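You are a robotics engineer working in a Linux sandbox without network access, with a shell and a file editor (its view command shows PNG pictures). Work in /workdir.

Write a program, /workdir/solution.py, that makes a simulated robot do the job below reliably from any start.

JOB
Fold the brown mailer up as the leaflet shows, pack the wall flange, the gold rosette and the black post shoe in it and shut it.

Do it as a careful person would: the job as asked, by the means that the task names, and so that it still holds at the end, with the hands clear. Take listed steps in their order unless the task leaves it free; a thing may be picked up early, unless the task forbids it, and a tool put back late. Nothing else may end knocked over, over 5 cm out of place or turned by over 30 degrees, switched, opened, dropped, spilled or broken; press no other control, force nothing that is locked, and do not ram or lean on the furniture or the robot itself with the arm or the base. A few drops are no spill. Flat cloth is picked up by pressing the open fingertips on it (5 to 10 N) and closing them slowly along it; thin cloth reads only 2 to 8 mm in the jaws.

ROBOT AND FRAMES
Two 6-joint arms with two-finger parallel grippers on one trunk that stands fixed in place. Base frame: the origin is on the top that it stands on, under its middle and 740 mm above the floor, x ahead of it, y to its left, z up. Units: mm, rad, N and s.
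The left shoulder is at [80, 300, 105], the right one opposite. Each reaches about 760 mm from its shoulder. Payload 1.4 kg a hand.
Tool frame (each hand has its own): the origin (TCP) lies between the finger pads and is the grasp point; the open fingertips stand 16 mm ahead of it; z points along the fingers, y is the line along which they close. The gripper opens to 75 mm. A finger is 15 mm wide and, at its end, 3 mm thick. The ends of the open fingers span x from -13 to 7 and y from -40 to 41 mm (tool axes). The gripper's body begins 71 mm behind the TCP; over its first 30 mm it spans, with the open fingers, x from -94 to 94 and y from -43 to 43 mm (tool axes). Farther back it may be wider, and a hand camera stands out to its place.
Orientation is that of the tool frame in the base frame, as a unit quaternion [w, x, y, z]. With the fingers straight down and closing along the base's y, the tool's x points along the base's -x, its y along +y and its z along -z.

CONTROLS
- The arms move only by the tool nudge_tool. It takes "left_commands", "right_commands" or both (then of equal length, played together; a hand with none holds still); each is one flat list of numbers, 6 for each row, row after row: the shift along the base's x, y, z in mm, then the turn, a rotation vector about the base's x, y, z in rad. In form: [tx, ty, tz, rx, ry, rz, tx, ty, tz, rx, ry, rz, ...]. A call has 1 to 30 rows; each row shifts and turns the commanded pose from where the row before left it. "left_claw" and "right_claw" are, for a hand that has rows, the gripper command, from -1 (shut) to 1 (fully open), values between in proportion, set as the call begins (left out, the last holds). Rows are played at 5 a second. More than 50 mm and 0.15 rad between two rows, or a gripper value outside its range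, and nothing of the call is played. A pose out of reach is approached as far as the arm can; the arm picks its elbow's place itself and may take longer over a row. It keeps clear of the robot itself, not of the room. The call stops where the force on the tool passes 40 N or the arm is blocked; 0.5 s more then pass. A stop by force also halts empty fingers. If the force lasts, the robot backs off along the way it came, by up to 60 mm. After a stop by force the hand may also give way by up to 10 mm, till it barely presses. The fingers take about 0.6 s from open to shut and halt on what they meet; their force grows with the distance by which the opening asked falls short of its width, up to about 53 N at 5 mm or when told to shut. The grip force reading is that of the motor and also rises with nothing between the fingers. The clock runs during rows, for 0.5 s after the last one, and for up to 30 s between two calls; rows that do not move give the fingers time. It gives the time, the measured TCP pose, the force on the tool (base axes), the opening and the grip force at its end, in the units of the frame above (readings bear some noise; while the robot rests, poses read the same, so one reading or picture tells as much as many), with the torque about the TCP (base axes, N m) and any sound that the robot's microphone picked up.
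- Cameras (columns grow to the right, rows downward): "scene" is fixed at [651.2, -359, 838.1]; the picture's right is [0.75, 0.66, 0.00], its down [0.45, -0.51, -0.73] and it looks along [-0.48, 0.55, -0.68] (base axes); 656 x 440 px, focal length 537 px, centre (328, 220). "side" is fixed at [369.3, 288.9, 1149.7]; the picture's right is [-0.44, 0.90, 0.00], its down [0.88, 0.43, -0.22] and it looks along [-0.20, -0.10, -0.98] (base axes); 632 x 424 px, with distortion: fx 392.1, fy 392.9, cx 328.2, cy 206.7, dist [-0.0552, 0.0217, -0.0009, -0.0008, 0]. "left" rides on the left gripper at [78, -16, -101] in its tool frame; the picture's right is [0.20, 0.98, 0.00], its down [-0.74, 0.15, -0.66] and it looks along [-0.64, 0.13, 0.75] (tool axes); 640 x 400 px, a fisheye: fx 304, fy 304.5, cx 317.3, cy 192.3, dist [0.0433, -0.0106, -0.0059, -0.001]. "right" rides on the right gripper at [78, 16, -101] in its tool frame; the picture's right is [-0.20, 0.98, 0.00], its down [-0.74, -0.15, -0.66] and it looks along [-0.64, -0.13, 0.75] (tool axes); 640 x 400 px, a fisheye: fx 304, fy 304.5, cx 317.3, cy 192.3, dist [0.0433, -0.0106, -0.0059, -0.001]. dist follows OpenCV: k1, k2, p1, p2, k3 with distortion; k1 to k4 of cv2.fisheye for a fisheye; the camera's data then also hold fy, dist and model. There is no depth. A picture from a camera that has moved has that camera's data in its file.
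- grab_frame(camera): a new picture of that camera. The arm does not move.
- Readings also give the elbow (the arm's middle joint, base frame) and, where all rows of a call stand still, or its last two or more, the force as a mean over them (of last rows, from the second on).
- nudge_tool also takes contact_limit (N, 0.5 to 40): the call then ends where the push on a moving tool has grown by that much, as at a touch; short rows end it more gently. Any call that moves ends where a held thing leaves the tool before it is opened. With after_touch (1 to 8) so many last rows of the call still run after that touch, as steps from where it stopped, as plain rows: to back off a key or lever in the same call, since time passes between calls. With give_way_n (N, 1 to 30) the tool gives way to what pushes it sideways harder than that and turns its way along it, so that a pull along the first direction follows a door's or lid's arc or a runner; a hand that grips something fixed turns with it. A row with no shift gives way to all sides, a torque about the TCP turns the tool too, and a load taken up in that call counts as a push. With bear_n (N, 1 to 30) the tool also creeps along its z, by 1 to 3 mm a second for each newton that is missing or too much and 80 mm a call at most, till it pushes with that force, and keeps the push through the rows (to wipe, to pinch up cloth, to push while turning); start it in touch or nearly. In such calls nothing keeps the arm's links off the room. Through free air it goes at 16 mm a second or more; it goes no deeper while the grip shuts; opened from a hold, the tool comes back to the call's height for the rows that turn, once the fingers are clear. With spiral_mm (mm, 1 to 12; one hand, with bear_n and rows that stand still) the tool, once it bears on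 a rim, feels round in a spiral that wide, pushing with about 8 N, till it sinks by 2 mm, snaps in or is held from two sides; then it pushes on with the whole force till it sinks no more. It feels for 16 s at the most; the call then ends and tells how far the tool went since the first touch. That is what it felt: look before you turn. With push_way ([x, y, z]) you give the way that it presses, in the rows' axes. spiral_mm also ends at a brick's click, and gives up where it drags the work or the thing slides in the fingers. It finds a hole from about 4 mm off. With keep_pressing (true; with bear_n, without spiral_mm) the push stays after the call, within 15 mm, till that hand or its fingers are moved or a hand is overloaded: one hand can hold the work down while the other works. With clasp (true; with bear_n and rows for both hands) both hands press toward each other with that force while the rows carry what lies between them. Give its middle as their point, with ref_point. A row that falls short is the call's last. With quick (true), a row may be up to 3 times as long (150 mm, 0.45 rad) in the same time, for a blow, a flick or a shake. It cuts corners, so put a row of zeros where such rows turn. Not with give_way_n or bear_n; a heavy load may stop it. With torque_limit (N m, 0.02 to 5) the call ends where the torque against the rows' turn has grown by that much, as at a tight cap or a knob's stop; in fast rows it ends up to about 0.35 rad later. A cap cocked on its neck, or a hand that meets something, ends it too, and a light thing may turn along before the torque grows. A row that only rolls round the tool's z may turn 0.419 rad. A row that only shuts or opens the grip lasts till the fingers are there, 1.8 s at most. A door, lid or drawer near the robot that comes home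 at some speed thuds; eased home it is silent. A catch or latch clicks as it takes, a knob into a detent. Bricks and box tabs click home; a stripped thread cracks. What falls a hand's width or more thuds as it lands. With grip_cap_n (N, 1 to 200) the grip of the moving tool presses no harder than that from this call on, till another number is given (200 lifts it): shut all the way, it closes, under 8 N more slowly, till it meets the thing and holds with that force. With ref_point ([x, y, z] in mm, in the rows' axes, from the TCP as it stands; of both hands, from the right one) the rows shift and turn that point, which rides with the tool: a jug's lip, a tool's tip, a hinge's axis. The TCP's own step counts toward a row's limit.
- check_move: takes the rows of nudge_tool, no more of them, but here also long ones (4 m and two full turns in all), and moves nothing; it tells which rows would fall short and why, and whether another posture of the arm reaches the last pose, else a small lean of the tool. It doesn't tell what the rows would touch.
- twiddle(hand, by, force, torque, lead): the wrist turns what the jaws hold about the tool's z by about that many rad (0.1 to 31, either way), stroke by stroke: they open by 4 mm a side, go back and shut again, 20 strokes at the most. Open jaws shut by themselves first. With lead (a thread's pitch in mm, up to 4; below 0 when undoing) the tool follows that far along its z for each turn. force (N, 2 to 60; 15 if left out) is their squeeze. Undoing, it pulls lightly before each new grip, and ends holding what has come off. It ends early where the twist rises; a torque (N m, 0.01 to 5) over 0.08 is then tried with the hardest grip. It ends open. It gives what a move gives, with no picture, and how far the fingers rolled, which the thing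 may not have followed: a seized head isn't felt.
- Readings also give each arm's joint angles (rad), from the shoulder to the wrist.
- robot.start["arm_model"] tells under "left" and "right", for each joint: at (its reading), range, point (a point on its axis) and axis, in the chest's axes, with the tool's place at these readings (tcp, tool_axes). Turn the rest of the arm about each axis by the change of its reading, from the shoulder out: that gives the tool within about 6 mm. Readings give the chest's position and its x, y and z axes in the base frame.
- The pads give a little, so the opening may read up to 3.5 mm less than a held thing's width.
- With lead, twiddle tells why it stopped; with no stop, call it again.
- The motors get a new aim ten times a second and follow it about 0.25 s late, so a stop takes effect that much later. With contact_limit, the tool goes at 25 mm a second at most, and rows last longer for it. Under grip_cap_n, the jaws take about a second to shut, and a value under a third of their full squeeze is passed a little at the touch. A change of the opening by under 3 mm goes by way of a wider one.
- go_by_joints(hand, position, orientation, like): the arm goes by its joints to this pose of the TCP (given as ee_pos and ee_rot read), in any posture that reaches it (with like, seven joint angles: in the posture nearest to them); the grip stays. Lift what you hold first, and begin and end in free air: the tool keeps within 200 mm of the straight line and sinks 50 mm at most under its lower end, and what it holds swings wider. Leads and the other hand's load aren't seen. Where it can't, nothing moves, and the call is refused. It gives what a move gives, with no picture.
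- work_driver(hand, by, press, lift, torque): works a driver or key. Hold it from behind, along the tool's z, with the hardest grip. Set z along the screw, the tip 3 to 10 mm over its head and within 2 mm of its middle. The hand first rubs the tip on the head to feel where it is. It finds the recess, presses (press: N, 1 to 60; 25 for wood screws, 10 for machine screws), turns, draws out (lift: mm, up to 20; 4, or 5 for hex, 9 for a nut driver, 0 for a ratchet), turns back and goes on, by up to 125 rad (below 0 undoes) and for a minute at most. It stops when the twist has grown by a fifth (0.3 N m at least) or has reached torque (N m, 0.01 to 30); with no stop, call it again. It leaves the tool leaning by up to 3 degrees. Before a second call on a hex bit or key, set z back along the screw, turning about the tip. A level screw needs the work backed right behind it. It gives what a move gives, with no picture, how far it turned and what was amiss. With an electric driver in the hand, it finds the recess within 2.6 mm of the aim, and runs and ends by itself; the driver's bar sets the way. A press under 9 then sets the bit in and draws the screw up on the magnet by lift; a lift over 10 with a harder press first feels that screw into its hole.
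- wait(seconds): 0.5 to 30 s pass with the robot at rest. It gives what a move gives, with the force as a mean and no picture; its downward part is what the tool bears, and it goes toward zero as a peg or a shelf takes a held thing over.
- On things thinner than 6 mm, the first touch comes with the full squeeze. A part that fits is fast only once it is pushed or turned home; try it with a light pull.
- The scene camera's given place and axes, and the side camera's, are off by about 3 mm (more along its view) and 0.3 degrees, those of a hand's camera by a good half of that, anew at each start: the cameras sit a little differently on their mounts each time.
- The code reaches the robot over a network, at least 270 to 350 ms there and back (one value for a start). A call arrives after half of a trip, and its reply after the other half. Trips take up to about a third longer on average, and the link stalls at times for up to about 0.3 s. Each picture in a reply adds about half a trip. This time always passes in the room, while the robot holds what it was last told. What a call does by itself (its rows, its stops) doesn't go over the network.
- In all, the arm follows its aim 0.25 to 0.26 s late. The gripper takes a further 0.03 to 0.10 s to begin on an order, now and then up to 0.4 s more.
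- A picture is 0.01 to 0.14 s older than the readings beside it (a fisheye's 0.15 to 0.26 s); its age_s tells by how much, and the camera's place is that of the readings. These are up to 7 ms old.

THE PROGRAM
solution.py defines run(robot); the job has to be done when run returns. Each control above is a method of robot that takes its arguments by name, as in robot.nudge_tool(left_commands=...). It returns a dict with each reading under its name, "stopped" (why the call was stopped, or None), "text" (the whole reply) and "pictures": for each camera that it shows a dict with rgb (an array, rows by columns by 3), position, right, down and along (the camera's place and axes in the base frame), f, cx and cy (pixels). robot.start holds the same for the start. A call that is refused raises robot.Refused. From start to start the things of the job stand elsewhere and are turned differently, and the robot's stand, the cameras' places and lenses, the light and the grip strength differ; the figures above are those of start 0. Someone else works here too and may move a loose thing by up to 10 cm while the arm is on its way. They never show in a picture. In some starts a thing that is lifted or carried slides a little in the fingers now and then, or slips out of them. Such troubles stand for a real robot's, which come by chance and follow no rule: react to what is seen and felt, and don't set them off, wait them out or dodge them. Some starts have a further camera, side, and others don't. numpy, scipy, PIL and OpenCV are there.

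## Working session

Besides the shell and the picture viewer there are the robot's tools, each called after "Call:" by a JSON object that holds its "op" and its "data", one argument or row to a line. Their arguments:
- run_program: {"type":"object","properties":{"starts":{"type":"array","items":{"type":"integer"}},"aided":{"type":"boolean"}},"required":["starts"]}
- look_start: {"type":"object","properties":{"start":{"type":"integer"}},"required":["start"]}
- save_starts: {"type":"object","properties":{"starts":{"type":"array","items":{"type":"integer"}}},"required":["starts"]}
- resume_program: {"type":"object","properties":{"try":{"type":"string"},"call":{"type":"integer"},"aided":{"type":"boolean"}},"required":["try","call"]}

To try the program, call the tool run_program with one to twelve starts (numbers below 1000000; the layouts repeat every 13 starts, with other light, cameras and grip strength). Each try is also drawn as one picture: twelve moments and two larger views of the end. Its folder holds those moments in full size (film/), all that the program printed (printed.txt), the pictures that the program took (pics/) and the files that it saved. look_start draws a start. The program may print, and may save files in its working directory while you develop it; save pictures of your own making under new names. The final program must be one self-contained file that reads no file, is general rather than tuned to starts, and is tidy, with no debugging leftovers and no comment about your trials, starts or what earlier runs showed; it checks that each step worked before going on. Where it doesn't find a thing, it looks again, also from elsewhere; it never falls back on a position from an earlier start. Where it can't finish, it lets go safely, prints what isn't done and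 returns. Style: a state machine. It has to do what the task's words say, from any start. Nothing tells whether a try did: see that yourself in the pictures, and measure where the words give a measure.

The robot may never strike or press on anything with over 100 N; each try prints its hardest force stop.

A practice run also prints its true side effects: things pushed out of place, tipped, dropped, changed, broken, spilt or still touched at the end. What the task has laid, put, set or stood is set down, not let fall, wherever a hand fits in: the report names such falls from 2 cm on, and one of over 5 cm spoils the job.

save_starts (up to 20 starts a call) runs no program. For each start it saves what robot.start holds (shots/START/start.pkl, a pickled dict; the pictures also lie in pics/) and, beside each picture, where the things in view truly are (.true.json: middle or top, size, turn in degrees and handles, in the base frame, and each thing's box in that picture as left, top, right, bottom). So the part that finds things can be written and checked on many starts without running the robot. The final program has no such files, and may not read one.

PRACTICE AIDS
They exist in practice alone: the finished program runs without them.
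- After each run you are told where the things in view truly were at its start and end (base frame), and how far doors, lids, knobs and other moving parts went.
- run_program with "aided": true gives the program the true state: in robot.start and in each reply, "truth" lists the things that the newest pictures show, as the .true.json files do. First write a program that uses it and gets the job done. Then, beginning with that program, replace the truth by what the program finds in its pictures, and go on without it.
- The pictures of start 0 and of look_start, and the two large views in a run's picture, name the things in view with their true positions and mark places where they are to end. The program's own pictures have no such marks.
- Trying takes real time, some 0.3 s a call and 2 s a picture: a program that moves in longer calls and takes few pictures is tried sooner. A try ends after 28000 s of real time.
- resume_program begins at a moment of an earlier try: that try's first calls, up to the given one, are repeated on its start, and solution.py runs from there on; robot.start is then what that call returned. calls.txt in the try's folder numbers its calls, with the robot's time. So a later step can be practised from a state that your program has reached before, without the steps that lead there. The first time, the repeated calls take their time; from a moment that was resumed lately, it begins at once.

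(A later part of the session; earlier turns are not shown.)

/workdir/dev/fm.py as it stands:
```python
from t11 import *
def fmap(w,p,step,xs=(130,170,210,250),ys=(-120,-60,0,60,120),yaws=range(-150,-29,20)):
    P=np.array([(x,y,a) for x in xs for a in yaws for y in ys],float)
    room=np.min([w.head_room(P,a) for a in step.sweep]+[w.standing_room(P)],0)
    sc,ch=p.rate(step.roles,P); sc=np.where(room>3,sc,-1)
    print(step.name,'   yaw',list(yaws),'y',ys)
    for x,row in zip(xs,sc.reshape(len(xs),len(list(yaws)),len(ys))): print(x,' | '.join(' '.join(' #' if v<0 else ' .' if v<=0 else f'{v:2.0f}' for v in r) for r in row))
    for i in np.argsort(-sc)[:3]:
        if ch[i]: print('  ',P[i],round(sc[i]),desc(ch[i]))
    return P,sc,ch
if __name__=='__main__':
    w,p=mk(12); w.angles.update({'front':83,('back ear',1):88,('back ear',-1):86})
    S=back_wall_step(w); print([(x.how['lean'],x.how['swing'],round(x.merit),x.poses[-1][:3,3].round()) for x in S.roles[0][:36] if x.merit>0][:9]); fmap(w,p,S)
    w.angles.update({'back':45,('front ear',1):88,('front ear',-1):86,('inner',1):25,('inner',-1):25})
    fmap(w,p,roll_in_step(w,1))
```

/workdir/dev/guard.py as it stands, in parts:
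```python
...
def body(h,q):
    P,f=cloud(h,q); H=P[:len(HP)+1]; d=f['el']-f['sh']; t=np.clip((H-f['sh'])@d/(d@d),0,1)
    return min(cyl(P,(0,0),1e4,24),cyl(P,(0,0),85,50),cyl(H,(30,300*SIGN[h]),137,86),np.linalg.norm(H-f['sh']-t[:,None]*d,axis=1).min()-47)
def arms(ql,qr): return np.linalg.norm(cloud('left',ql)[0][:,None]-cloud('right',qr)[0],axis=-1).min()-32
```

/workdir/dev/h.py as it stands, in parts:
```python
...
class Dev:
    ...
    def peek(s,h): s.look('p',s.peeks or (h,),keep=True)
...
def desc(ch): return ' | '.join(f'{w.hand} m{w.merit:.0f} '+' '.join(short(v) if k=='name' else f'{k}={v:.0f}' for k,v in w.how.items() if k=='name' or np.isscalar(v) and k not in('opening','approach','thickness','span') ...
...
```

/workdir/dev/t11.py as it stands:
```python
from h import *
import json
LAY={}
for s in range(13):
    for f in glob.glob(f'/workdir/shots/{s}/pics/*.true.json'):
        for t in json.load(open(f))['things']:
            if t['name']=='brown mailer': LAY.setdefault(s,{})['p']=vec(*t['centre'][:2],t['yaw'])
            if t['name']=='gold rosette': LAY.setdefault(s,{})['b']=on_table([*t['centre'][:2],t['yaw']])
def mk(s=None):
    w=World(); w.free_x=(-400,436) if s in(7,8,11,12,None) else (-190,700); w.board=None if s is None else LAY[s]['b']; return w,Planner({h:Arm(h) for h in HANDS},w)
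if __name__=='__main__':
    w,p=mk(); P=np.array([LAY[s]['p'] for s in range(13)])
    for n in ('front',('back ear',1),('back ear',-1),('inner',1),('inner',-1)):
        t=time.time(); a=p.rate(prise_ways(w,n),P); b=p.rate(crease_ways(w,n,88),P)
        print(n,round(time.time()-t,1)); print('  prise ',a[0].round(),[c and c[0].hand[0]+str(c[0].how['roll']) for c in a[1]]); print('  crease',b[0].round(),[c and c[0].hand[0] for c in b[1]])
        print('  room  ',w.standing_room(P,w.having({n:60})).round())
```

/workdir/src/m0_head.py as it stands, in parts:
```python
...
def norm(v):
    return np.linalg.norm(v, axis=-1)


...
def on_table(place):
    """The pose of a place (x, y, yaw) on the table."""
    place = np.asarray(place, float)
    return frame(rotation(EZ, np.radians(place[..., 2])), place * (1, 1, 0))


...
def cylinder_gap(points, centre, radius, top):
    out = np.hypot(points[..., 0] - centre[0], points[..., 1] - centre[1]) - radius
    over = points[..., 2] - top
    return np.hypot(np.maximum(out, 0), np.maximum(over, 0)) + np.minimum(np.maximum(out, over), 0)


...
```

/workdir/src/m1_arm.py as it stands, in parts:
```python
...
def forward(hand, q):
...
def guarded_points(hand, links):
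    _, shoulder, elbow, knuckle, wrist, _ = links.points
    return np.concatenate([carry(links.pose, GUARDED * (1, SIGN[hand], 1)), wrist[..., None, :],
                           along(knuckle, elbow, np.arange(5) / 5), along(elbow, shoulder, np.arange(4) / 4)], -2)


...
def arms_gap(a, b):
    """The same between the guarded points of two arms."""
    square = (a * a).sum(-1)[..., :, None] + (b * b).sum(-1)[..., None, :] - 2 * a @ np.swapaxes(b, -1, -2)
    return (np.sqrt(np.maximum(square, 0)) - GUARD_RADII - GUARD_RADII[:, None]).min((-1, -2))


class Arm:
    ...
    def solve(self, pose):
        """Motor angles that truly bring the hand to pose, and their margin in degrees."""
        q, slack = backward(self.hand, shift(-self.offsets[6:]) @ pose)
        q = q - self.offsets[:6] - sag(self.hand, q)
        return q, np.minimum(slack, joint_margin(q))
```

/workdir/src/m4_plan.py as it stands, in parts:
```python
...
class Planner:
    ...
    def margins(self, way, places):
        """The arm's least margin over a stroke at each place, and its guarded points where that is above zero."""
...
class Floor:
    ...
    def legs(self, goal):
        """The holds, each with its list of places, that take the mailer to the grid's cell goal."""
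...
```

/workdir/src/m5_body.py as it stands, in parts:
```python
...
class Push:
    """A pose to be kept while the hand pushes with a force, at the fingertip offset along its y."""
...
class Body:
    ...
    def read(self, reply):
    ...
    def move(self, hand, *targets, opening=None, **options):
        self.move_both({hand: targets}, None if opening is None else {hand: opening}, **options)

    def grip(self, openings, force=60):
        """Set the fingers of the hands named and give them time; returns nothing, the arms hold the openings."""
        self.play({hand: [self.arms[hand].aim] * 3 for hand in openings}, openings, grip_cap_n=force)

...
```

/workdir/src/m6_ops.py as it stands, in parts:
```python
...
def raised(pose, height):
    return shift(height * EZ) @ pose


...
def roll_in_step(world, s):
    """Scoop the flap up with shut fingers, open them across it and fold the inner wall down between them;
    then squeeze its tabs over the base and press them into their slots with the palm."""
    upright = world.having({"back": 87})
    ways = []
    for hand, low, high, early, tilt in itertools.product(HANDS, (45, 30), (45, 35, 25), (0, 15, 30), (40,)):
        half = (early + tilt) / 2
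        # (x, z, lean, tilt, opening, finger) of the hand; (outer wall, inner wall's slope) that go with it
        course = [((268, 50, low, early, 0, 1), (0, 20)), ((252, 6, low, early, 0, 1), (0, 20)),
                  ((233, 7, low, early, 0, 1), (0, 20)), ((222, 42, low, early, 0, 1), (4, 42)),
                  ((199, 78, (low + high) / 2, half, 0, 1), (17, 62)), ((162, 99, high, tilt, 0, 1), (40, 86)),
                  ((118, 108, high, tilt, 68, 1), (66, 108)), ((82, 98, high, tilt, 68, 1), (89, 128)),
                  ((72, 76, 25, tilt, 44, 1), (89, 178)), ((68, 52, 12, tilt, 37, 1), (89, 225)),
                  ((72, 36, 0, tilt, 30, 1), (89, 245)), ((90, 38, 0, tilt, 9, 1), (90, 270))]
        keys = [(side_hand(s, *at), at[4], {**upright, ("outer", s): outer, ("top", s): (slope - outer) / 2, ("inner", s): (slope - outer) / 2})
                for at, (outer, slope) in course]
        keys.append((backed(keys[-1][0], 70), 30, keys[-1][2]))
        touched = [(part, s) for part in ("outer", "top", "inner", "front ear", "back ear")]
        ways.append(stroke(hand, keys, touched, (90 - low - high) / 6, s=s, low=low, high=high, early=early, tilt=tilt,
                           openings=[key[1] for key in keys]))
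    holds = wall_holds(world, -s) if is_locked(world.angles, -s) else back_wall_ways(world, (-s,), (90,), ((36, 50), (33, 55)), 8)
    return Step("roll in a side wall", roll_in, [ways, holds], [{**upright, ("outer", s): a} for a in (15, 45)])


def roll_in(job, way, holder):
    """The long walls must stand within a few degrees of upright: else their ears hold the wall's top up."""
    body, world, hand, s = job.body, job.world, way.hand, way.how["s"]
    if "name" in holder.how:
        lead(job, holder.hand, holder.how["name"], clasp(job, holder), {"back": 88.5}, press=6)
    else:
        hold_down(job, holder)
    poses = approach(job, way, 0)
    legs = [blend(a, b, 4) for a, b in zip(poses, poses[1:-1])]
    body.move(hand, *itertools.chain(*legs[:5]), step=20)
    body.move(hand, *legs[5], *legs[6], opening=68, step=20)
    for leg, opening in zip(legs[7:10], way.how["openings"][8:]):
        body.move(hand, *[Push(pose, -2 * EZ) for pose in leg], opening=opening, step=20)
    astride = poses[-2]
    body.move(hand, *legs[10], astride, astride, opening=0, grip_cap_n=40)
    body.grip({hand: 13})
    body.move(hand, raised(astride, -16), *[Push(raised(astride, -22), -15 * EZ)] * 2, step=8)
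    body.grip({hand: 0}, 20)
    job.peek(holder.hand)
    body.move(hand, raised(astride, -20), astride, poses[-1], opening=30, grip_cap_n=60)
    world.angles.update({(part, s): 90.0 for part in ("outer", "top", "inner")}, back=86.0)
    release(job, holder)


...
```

View /workdir/v/a.png

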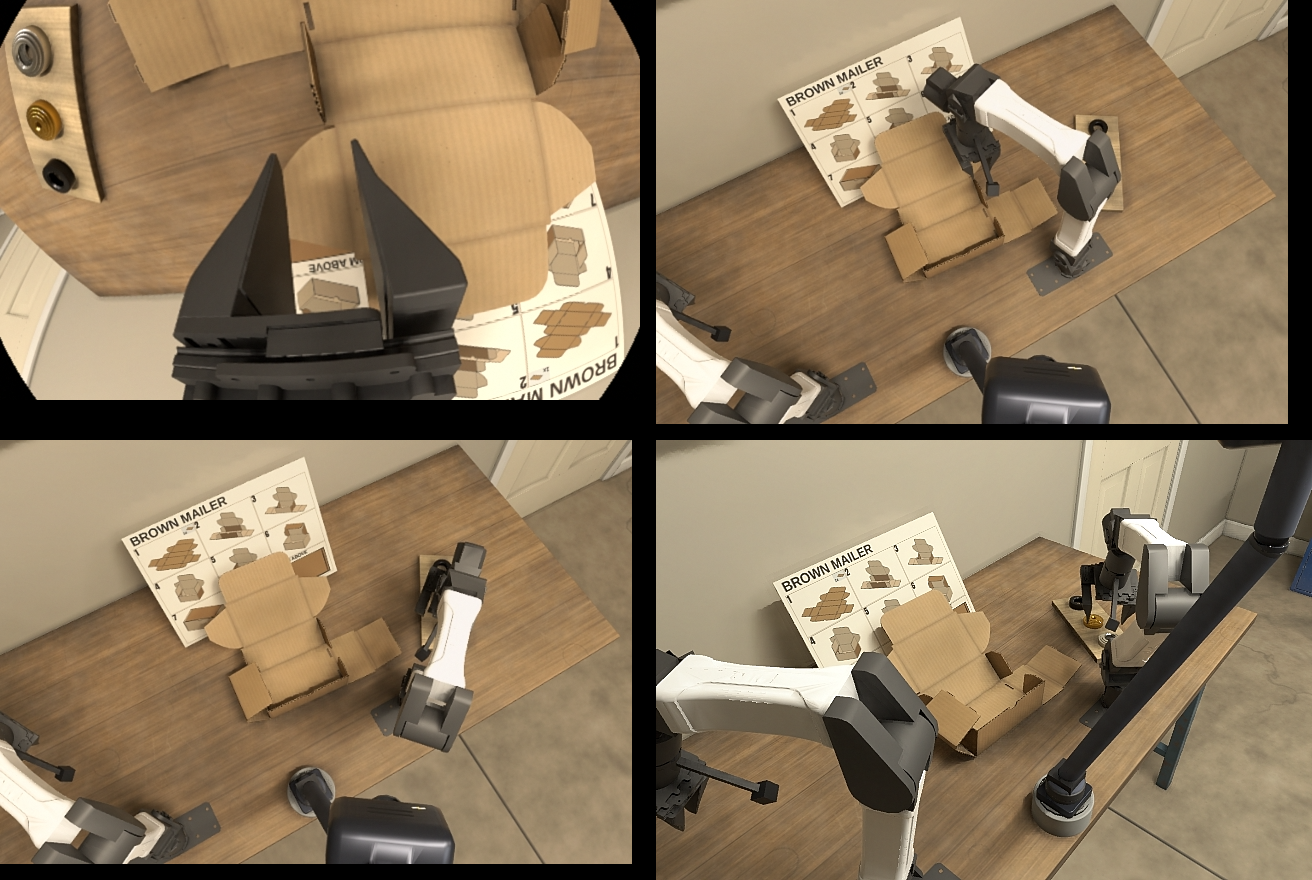

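```bash
cd /workdir; python3 - <<'E'
s=open('src/m6_ops.py').read()
s=s.replace('''                  ((72, 76, 25, tilt, 44, 1), (89, 178)), ((68, 52, 12, tilt, 37, 1), (89, 225)),
                  ((72, 36, 0, tilt, 30, 1), (89, 245)), ((90, 38, 0, tilt, 9, 1), (90, 270))]''','''                  ((48, 72, 22, tilt, 62, 1), (89, 185)), ((54, 38, 8, tilt, 50, 1), (89, 222)),
                  ((72, 27, 0, tilt, 30, 1), (89, 245)), ((90, 27, 0, tilt, 9, 1), (90, 270))]''')
s=s.replace('''        body.move(hand, *[Push(pose, -2 * EZ) for pose in leg], opening=opening, step=20)
''','''        body.move(hand, *leg, opening=opening, step=20)
''')
s=s.replace('''    body.move(hand, *legs[10], astride, astride, opening=0, grip_cap_n=40)
    body.grip({hand: 13})
    body.move(hand, raised(astride, -16), *[Push(raised(astride, -22), -15 * EZ)] * 2, step=8)
    body.grip({hand: 0}, 20)
    job.peek(holder.hand)
    body.move(hand, raised(astride, -20), astride''','''    body.move(hand, *legs[10], astride, astride, opening=0, grip_cap_n=60)
    for _ in range(4):
        if body.arms[hand].opening < 10.5:
            break
        body.grip({hand: body.arms[hand].opening + 4})
        body.grip({hand: 0})
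    job.peek(holder.hand)
    body.grip({hand: 13})
    body.move(hand, raised(astride, -5), *[Push(raised(astride, -11), -15 * EZ)] * 2, step=8)
    body.grip({hand: 0}, 20)
    job.peek(holder.hand)
    body.move(hand, raised(astride, -9), astride''')
open('src/m6_ops.py','w').write(s)
E
cd dev; cat > bd.py <<'E'
from fm import *
def parts(p,way,place):
    poses=on_table(vec(*place))@way.poses; q,slack=p.arms[way.hand].solve(poses); L=forward(way.hand,q)
    pts=guarded_points(way.hand,L); own=pts[...,:len(GUARDED)+1,:]
    sh,up=L.points[1][...,None,:],(L.points[2]-L.points[1])[...,None,:]; t=np.clip(((own-sh)*up).sum(-1,keepdims=True)/UPPER_ARM**2,0,1)
    G={'pole':cylinder_gap(pts,(0,0),8,1e4)-GUARD_RADII,'foot':cylinder_gap(pts,(0,0),50,85),'base':np.minimum(cylinder_gap(own,(30,300),92,137),cylinder_gap(own,(30,-300),92,137)),'upper':norm(own-sh-t*up)-47}
    jm=np.degrees(np.minimum(q-JOINT_LOW,JOINT_HIGH-q)); k=np.unravel_index(jm.argmin(),jm.shape)
    return f"J{k[1]+1}@{k[0]}={jm.min():.0f} slack={slack.min():.0f} "+' '.join(f"{n}={g.min():.0f}@{np.unravel_index(g.argmin(),g.shape)[0]}p{np.unravel_index(g.argmin(),g.shape)[1]}" for n,g in G.items() if g.min()<60),pts
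def show(p,roles,place,n=3):
    P=[]
    for role in roles:
        R=sorted([(min(p.margins(w,vec(*place)[None])[0][0],w.merit),i) for i,w in enumerate(role) if w.merit>0],reverse=True)[:n]
        for m,i in R: print('  ',round(m),desc([role[i]]),parts(p,role[i],place)[0])
        P.append(parts(p,role[R[0][1]],place)[1])
    if len(P)>1: print('   apart',arms_gap(P[0],P[1][-1:]).round())
if __name__=='__main__':
    w,p=mk(12); w.angles.update({'front':87,'back':45,('back ear',1):88,('back ear',-1):88,('front ear',1):88,('front ear',-1):86,('inner',1):15,('inner',-1):15})
    S=roll_in_step(w,1)
    for pl in ((226,0,-86),(226,0,-90),(226,0,-94)): print(pl); show(p,S.roles,pl,2)
    S=roll_in_step(w,-1); print('refused'); show(p,S.roles[1:],(239,-97,-94))
E
python3 bd.py
```

```text
(226, 0, -86)
   13 right m13 s=1 low=45 high=45 early=0 tilt=40 [252.  16.   6.] J3@7=12 slack=7 foot=56@9p8 base=27@4p8 upper=17@4p8
   11 right m11 s=1 low=45 high=35 early=0 tilt=40 [252.  16.   6.] J4@0=17 slack=14 foot=56@9p8 base=32@4p8 upper=24@4p8
   24 left m24 LBe lean=52 swing=90 up=55 [-95.  73.  54.] J4@0=15 slack=15 foot=46@3p8
   14 left m14 LBe lean=52 swing=90 up=50 [-95.  67.  52.] J4@0=16 slack=16 foot=44@3p8
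   apart [230. 227. 209. 189. 155. 112.  96.  67.  34.  -6.  -7.  -2.  21.]
(226, 0, -90)
   12 right m13 s=1 low=45 high=45 early=0 tilt=40 [252.  16.   6.] J3@7=11 slack=6 pole=54@12p8 foot=45@9p8 base=20@2p8 upper=12@3p8
   11 right m11 s=1 low=45 high=35 early=0 tilt=40 [252.  16.   6.] J4@0=18 slack=14 pole=54@12p8 foot=45@9p8 base=20@2p8 upper=12@3p8
   24 left m24 LBe lean=52 swing=90 up=55 [-95.  73.  54.] J4@0=15 slack=15 foot=57@3p8
   14 left m14 LBe lean=52 swing=90 up=50 [-95.  67.  52.] J4@0=15 slack=15 foot=55@3p8
   apart [230. 227. 209. 189. 155. 112.  96.  67.  34.  -7.  -7.  -2.  21.]
(226, 0, -94)
   -5 right m7 s=1 low=30 high=25 early=0 tilt=40 [252.  16.   6.] J4@0=24 slack=23 pole=39@12p8 foot=35@9p8 base=6@1p8 upper=-5@1p8
   -5 right m9 s=1 low=30 high=35 early=0 tilt=40 [252.  16.   6.] J3@7=19 slack=14 pole=39@12p8 foot=35@9p8 base=6@1p8 upper=-5@1p8
   24 left m24 LBe lean=52 swing=90 up=55 [-95.  73.  54.] J4@0=15 slack=15 
   14 left m14 LBe lean=52 swing=90 up=50 [-95.  67.  52.] J4@0=15 slack=15 
   apart [224. 219. 200. 184. 148. 103.  92.  63.  34.  -7.  -7.  -2.  21.]
refused
   25 right m25 RBe lean=52 swing=90 up=55 [95. 73. 54.] J4@0=17 slack=14 base=58@3p8
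   16 right m16 RBe lean=52 swing=90 up=50 [95. 67. 52.] J4@0=17 slack=13 base=58@3p8
   9 right m9 RBe lean=44 swing=90 up=50 [95. 66. 52.] J4@0=10 slack=10 base=58@3p8
```

```bash
cd /workdir; ls; wc -l src/*.py dev/*.py; cat solution.py
```

```text
crop.py
dev
last.sh
lay.py
lg.sh
mont.py
pics
runs
shots
solution.py
src
start0
v
   117 src/m0_head.py
   166 src/m1_arm.py
   102 src/m2_mailer.py
   250 src/m4_plan.py
   134 src/m5_body.py
   424 src/m6_ops.py
    20 dev/bd.py
    39 dev/cam.py
    35 dev/e24.py
    15 dev/fm.py
    16 dev/g1.py
    29 dev/g2.py
    37 dev/g3.py
    27 dev/g4.py
    12 dev/guard.py
   125 dev/h.py
    18 dev/k0.py
    58 dev/kin.py
    98 dev/lib0.py
    54 dev/lib1.py
   110 dev/lib2.py
     4 dev/load.py
    23 dev/seq.py
    13 dev/shape.py
    29 dev/t1.py
    12 dev/t10.py
    16 dev/t11.py
    13 dev/t12.py
    11 dev/t13.py
    10 dev/t14.py
    14 dev/t15.py
     7 dev/t16.py
     7 dev/t17.py
    13 dev/t18.py
    55 dev/t2.py
     4 dev/t20.py
    14 dev/t3.py
    14 dev/t4.py
    29 dev/t5.py
    27 dev/t6.py
    24 dev/t7.py
    29 dev/t8.py
    17 dev/t9.py
    10 dev/tab.py
  2281 total
import sys; sys.path.insert(0,'/workdir/dev')
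from h import *
@guarded
def run(j):
    j.look('a',('side','left')); j.peeks=('side',)
    w=j.world
    w.angles.update({('inner',1):19,('inner',-1):14,('back ear',1):89})
    for k in range(2):
        st,ch=arrange(j,folding_steps); attempt(j,st.run,*ch); j.look('f',[x.hand for x in ch]+['side'])
    j.body.park(LEFT)
    for n in ('wall flange','gold rosette','black post shoe'):
        c=vec(*j.truth[n]['centre']); d=c-(60,-300,0); d[2]=0; d/=norm(d)
        j.body.travel(RIGHT,hand_at(c+50*EZ-10*d,EZ,-d,25),75); j.look('part',(RIGHT,))
```

```bash
cd /workdir; cat src/m0_head.py src/m1_arm.py src/m2_mailer.py
```

```text
"""Fold a roll-end mailer, pack three fittings in it and shut it.

Lengths are in mm, angles in degrees (joint angles in rad). A pose is a 4 x 4 matrix. A hand's pose
is that of the point midway between its fingertips, with the tool's axes.
"""
import itertools
import re
from dataclasses import dataclass, field, replace

import cv2
import numpy as np
from scipy.ndimage import map_coordinates
from scipy.optimize import least_squares
from scipy.spatial.transform import Rotation

LEFT, RIGHT = "left", "right"
HANDS = (LEFT, RIGHT)
SIGN = {LEFT: 1.0, RIGHT: -1.0}
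OTHER = {LEFT: RIGHT, RIGHT: LEFT}
EX, EY, EZ = np.eye(3)


class Setback(Exception):
    """A step did not go as planned; it may be tried again after a new look."""


class GiveUp(Exception):
    """The job cannot be finished."""


# ------------------------------------------------------------------------------------ geometry

def sin(angle):
    return np.sin(np.radians(angle))


def cos(angle):
    return np.cos(np.radians(angle))


def wrap(angle):
    return (angle + 180) % 360 - 180


def vec(*values):
    return np.array(values, float)


def norm(v):
    return np.linalg.norm(v, axis=-1)


def rotation(axis, radians):
    """Rotation matrices about one unit axis, for any array of angles."""
    k = np.cross(np.eye(3), axis)
    a = np.asarray(radians, float)[..., None, None]
    return np.eye(3) + np.sin(a) * k + (1 - np.cos(a)) * (k @ k)


def rotvec(matrix):
    return Rotation.from_matrix(matrix).as_rotvec()


def frame(axes, origin):
    axes, origin = np.asarray(axes, float), np.asarray(origin, float)
    out = np.zeros(np.broadcast_shapes(axes.shape[:-2], origin.shape[:-1]) + (4, 4))
    out[..., :3, :3], out[..., :3, 3], out[..., 3, 3] = axes, origin, 1
    return out


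def shift(offset):
    return frame(np.eye(3), offset)


def turn(axis, angle, about=(0, 0, 0)):
    """A turn about the line along axis through the point about."""
    r = rotation(axis, np.radians(angle))
    return frame(r, about - r @ np.asarray(about, float))


def inverse(pose):
    r = np.swapaxes(pose[..., :3, :3], -1, -2)
    return frame(r, -(r @ pose[..., :3, 3:])[..., 0])


def carry(pose, points):
    """Points (n x 3) given in a pose's axes, in the axes that the pose is given in."""
    return points @ np.swapaxes(pose[..., :3, :3], -1, -2) + pose[..., None, :3, 3]


def on_table(place):
    """The pose of a place (x, y, yaw) on the table."""
    place = np.asarray(place, float)
    return frame(rotation(EZ, np.radians(place[..., 2])), place * (1, 1, 0))


def blend(a, b, steps):
    """Poses on the straight way from a (left out) to b."""
    t = np.arange(1, steps + 1)[:, None] / steps
    spin = Rotation.from_rotvec(t * rotvec(b[:3, :3] @ a[:3, :3].T)).as_matrix()
    return list(frame(spin @ a[:3, :3], a[:3, 3] + t * (b[:3, 3] - a[:3, 3])))


def hand_at(point, up, camera, tilt=0):
    """The hand with its fingertips at point and its wrist along up, then tilted towards its camera."""
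    return frame(np.stack([camera, np.cross(camera, up), -up], 1), point) @ turn(EY, -tilt)


def cylinder_gap(points, centre, radius, top):
    out = np.hypot(points[..., 0] - centre[0], points[..., 1] - centre[1]) - radius
    over = points[..., 2] - top
    return np.hypot(np.maximum(out, 0), np.maximum(over, 0)) + np.minimum(np.maximum(out, over), 0)


def block_gap(points, pose, half):
    d = np.abs((points - pose[:3, 3]) @ pose[:3, :3]) - half
    return norm(np.maximum(d, 0)) + np.minimum(d.max(-1), 0)


# ---------------------------------------------------------------------------------------- arms

JOINT_LOW = vec(-2.58309, -1.53589, 0.03491, -1.53589, 0.03491, -2.05949)
JOINT_HIGH = vec(3.01942, 2.05949, 3.05433, 1.53589, 3.10669, 2.05949)
STIFFNESS = vec(80, 80, 80, 10, 10, 10) * 1000          # N mm / rad
SAG = np.radians([0, 0.065, 0.065, 0.45, 0.45, 0])      # give beyond the encoders, per N m of weight
UPPER_ARM, FOREARM, WRIST = 264.0, vec(245, 0, 60), 74.0
TCP_TO_TIPS = shift((-3, 0, 16))
WRIST_TO_TIPS = vec(41, 0, 182.3)
TOOL_AXES = np.array([[0, 0, 1.0], [0, 1, 0], [-1, 0, 0]])

# Spheres (x, distance from the pad, height over the tips, radius) that fill a finger and the rest of the hand.
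FINGER = np.array([(3, 4, 14, 4), (-6, 4, 14, 4), (4, 6, 26, 6.5), (-8, 6, 26, 6.5), (-20, 5, 26, 5),
                   (2, 9, 38, 9), (-15, 9, 38, 9), (-34, 7, 38, 7), (-1, 12, 52, 12), (-24, 12, 52, 12),
                   (-45, 11, 52, 11), (-62, 9, 54, 9), (-4, 15, 66, 15), (-30, 15, 66, 15), (-55, 14, 66, 14),
                   (-82, 12, 68, 12)], float)
PALM = np.array([(x, y, 86, 13) for x in (0, -27, -54, -81) for y in (-32, -11, 11, 32)]
                + [(-41, 0, d, 30) for d in (115, 145)]
                + [(-78, 0, 106, 14), (15, -4, 131, 9), (35, -7, 131, 9), (55, -11, 130, 9), (91, -16, 122, 22)], float)
# The corners of the larger shape that the controller keeps clear of the robot itself.
GUARDED = np.array([(13, 42, -6), (3, -48, -8), (-117, 42, -106), (0, 75, -86), (-69, 72, -77), (-128, -30, -94),
                    (10, -68, -83), (-71, -83, -93), (103, -19, -146), (78, -26, -91), (-82, -16, -136),
                    (35, -16, -164), (-41, 0, -46)], float)
GUARD_RADII = np.array([16] * len(GUARDED) + [40] + [48] * 9, np.float32)      # then the wrist and the links


@dataclass
class Links:
    """Points on the joints' axes, from the shoulder out, the axes themselves and the hand's pose."""
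    points: list
    axes: list
    pose: np.ndarray


def forward(hand, q):
    s = SIGN[hand]
    q = np.asarray(q, float)
    base = vec(60, 300 * s, 105) + 0 * q[..., :3]
    r1 = rotation(EZ, -s * q[..., 0])
    r2 = r1 @ rotation(EY, q[..., 1])
    r3 = r2 @ rotation(EY, q[..., 2] - np.pi / 2)
    r4 = r3 @ rotation(EY, q[..., 3])
    r5 = r4 @ rotation(EZ, s * (q[..., 4] - np.pi / 2))
    tool = r5 @ rotation(EX, -s * q[..., 5]) @ TOOL_AXES
    shoulder = base + 20 * r1[..., 0]
    elbow = shoulder + UPPER_ARM * r2[..., 2]
    knuckle = elbow + r3 @ FOREARM
    wrist = knuckle + WRIST * r4[..., 0]
    across = r1[..., 1]
    return Links([base, shoulder, elbow, knuckle, wrist, wrist],
                 [-s * r1[..., 2], across, across, across, s * r4[..., 2], -s * r5[..., 0]],
                 frame(tool, wrist + tool @ WRIST_TO_TIPS))


def backward(hand, pose):
    """Joint angles for a pose, and by how many degrees the arm falls short of being stretched or folded."""
    s = SIGN[hand]
    tool = pose[..., :3, :3]
    d = pose[..., :3, 3] - tool @ WRIST_TO_TIPS - vec(60, 300 * s, 105)
    heading = np.arctan2(d[..., 1], d[..., 0])
    local = rotation(EZ, -heading) @ tool
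    swing = np.arcsin(np.clip(local[..., 1, 2], -1, 1))
    pitch = (np.arctan2(-local[..., 2, 2], local[..., 0, 2]) + np.pi / 2) % (2 * np.pi) - np.pi / 2
    out = np.hypot(d[..., 0], d[..., 1]) - 20 - WRIST * np.cos(pitch)
    rise = d[..., 2] + WRIST * np.sin(pitch)
    fore = norm(FOREARM)
    c = (out ** 2 + rise ** 2 - UPPER_ARM ** 2 - fore ** 2) / (2 * UPPER_ARM * fore)
    bend = np.arccos(np.clip(c, -1, 1))
    q2 = np.arctan2(out, rise) - np.arctan2(fore * np.sin(bend), UPPER_ARM + fore * np.cos(bend))
    q3 = bend + np.arctan2(FOREARM[2], FOREARM[0])
    roll = rotation(EZ, -swing) @ rotation(EY, -pitch) @ local @ TOOL_AXES.T
    q = np.stack([-s * heading, q2, q3, pitch - q2 - q3 + np.pi / 2, np.pi / 2 + s * swing,
                  -s * np.arctan2(roll[..., 2, 1], roll[..., 1, 1])], -1)
    return q, 100 * (0.93 - np.abs(c))


def joint_margin(q):
    return np.degrees(np.minimum(q - JOINT_LOW, JOINT_HIGH - q).min(-1))


def joint_torques(links, force, point):
    return np.stack([(np.cross(point - p, force) * a).sum(-1) for p, a in zip(links.points, links.axes)], -1)


def sag(hand, q):
    links = forward(hand, q)
    _, shoulder, elbow, knuckle, wrist, _ = links.points
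    centre = links.pose[..., :3, 3] - 106 * links.pose[..., :3, 2]
    masses = ((1.2, (shoulder + elbow) / 2), (1.0, (elbow + knuckle) / 2), (0.45, (knuckle + wrist) / 2),
              (0.4, wrist), (0.7, centre))
    return SAG * sum(joint_torques(links, -9.81e-3 * mass * EZ, point) * (np.arange(6) <= i + 1)
                     for i, (mass, point) in enumerate(masses))


def hand_spheres(hand, opening):
    """Centres, in the hand's axes, and radii."""
    fingers = [FINGER[:, :3] * (1, s, -1) + (0, s * opening / 2, 0) for s in (1, -1)]
    return (np.vstack(fingers + [PALM[:, :3] * (1, SIGN[hand], -1)]),
            np.concatenate([FINGER[:, 3], FINGER[:, 3], PALM[:, 3]]))


def along(a, b, fractions):
    return a[..., None, :] + (b - a)[..., None, :] * np.asarray(fractions, float)[:, None]


def arm_spheres(hand, links, opening):
    _, shoulder, elbow, knuckle, wrist, _ = links.points
    centres, radii = hand_spheres(hand, opening)
    parts = [carry(links.pose, centres), along(wrist, knuckle, (0, 0.5, 1)),
             along(knuckle, elbow, np.arange(1, 7) / 6), along(elbow, shoulder, np.arange(1, 7) / 6)]
    return np.concatenate(parts, -2), np.concatenate([radii, [38] * 3, [33] * 6, [42] * 6])


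def guarded_points(hand, links):
    _, shoulder, elbow, knuckle, wrist, _ = links.points
    return np.concatenate([carry(links.pose, GUARDED * (1, SIGN[hand], 1)), wrist[..., None, :],
                           along(knuckle, elbow, np.arange(5) / 5), along(elbow, shoulder, np.arange(4) / 4)], -2)


def body_gap(hand, links):
    """How far the arm is from where the controller stops it short of the robot's own body."""
    points = guarded_points(hand, links)
    own = points[..., :len(GUARDED) + 1, :]
    shoulder, upper = links.points[1][..., None, :], (links.points[2] - links.points[1])[..., None, :]
    t = np.clip(((own - shoulder) * upper).sum(-1, keepdims=True) / UPPER_ARM ** 2, 0, 1)
    return np.minimum.reduce([(cylinder_gap(points, (0, 0), 8, 1e4) - GUARD_RADII).min(-1),
                              cylinder_gap(points, (0, 0), 50, 85).min(-1),
                              cylinder_gap(own, (30, 300), 92, 137).min(-1),
                              cylinder_gap(own, (30, -300), 92, 137).min(-1),
                              norm(own - shoulder - t * upper).min(-1) - 47])


def arms_gap(a, b):
    """The same between the guarded points of two arms."""
    square = (a * a).sum(-1)[..., :, None] + (b * b).sum(-1)[..., None, :] - 2 * a @ np.swapaxes(b, -1, -2)
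    return (np.sqrt(np.maximum(square, 0)) - GUARD_RADII - GUARD_RADII[:, None]).min((-1, -2))


class Arm:
    """One arm, with the offsets between what its motors read and where it truly is."""

    def __init__(self, hand):
        self.hand = hand
        self.offsets = np.zeros(9)      # six joints, then the mount
        self.aim = None                 # the joint angles last commanded
        self.q = None                   # the joint angles last read
        self.opening = 75.0
        self.force = np.zeros(3)

    def links(self, q=None, offsets=None):
        q = self.q if q is None else q
        offsets = self.offsets if offsets is None else offsets
        links = forward(self.hand, q + offsets[:6] + sag(self.hand, q))
        return Links([p + offsets[6:] for p in links.points], links.axes, shift(offsets[6:]) @ links.pose)

    @property
    def pose(self):
        return self.links().pose

    def solve(self, pose):
        """Motor angles that truly bring the hand to pose, and their margin in degrees."""
        q, slack = backward(self.hand, shift(-self.offsets[6:]) @ pose)
        q = q - self.offsets[:6] - sag(self.hand, q)
        return q, np.minimum(slack, joint_margin(q))


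# -------------------------------------------------------------------------------------- mailer
# The mailer's own axes: the origin is under the middle of its base, y points to the lid, z up.

CARD = 3.0


@dataclass
class Panel:
    """A convex piece of the blank, hinged to its parent; out points from the hinge across the piece."""
    parent: str
    hinge: np.ndarray
    out: np.ndarray
    outline: np.ndarray

    def __post_init__(self):
        self.hinge, self.out = vec(*self.hinge, CARD / 2), vec(*self.out, 0)
        self.axis = np.cross(self.out, EZ)
        ring = np.array(self.outline, float)
        edges = np.roll(ring, -1, 0) - ring
        if (ring[:, 0] * edges[:, 1] - ring[:, 1] * edges[:, 0]).sum() < 0:
            ring = ring[::-1]
            edges = np.roll(ring, -1, 0) - ring
        self.outline = ring
        self.normals = edges[:, ::-1] * (1, -1) / norm(edges)[:, None]
        self.reach = (self.normals * ring).sum(1)

    def beyond(self, points):
        """How far points of the flat blank lie outside the outline."""
        return (points[..., :2] @ self.normals.T - self.reach).max(-1)


def cut_blank():
    def strip(half, near, far):
        return [(-half, near), (half, near), (half, far), (-half, far)]

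    tuck = [(82.5, 237.3), (82.5, 281), (79.8, 291), (72.5, 298.3), (62.5, 301)]
    panels = {"base": Panel("", (0, 0), (0, 1), strip(98.2, -56.5, 56.5)),
              "front": Panel("base", (0, -56.5), (0, -1), strip(95, -56.5, -127)),
              "back": Panel("base", (0, 56.5), (0, 1), strip(95, 56.5, 127.5)),
              "lid": Panel("back", (0, 127.5), (0, 1), strip(87, 127.5, 237.3)),
              "tuck": Panel("lid", (0, 237.3), (0, 1), tuck + [(-x, y) for x, y in tuck[::-1]])}
    ear = np.array([(95, 59.5), (143, 59.5), (147, 63), (147, 108.5), (123, 123.5), (95, 125.5)])
    wing = np.array([(87, 130.5), (97, 132), (108, 136.5), (120, 144), (127, 150), (140, 165), (149, 177.5),
                     (149, 208), (87, 229.5)])
    for s in (1, -1):
        def side(parent, near, far, half_near, half_far):
            return Panel(parent, (s * near, 0), (s, 0), [(s * near, -half_near), (s * far, -half_far),
                                                         (s * far, half_far), (s * near, half_near)])

        panels["front ear", s] = Panel("front", (s * 95, -86), (s, 0), ear * (s, -1))
        panels["back ear", s] = Panel("back", (s * 95, 86), (s, 0), ear * (s, 1))
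        panels["wing", s] = Panel("lid", (s * 87, 193), (s, 0), wing * (s, 1))
        panels["outer", s] = side("base", 98.2, 169.2, 57.5, 57.5)
        panels["top", s] = side(("outer", s), 169.2, 176, 53, 53)
        panels["inner", s] = side(("top", s), 176, 245, 53, 48)
    return panels


PANELS = cut_blank()
HINGES = [name for name in PANELS if name != "base"]


def unfold(angles):
    """For each panel, the pose that takes it from the flat blank to where these hinge angles put it."""
    poses = {"base": np.eye(4)}
    for name in HINGES:
        panel = PANELS[name]
        poses[name] = poses[panel.parent] @ turn(panel.axis, angles[name], panel.hinge)
    return poses


def card_gap(angles, centres, radii, skip=()):
    """The least gap between spheres, given in the mailer's axes, and its panels."""
    gap = np.full(centres.shape[:-2], 1e3)
    for name, pose in unfold(angles).items():
        if name not in skip:
            local = (centres - pose[:3, 3]) @ pose[:3, :3]
            apart = np.hypot(np.maximum(PANELS[name].beyond(local), 0), local[..., 2] - CARD / 2)
            gap = np.minimum(gap, (apart - radii).min(-1) - CARD / 2)
    return gap


def card_points(angles):
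    """Points along all edges of the mailer, in its own axes."""
    points = []
    for name, pose in unfold(angles).items():
        ring = PANELS[name].outline
        for a, b in zip(ring, np.roll(ring, -1, 0)):
            n = int(norm(b - a) // 45) + 1
            points.append(carry(pose, along(vec(*a, CARD / 2), vec(*b, CARD / 2), np.arange(n) / n)))
    return np.vstack(points)


def set_after(held):
    """The angle to which a crease springs back after being held at an angle."""
    return 0.63 * (held - 8)


def held_for(rest):
    return rest / 0.63 + 8
```

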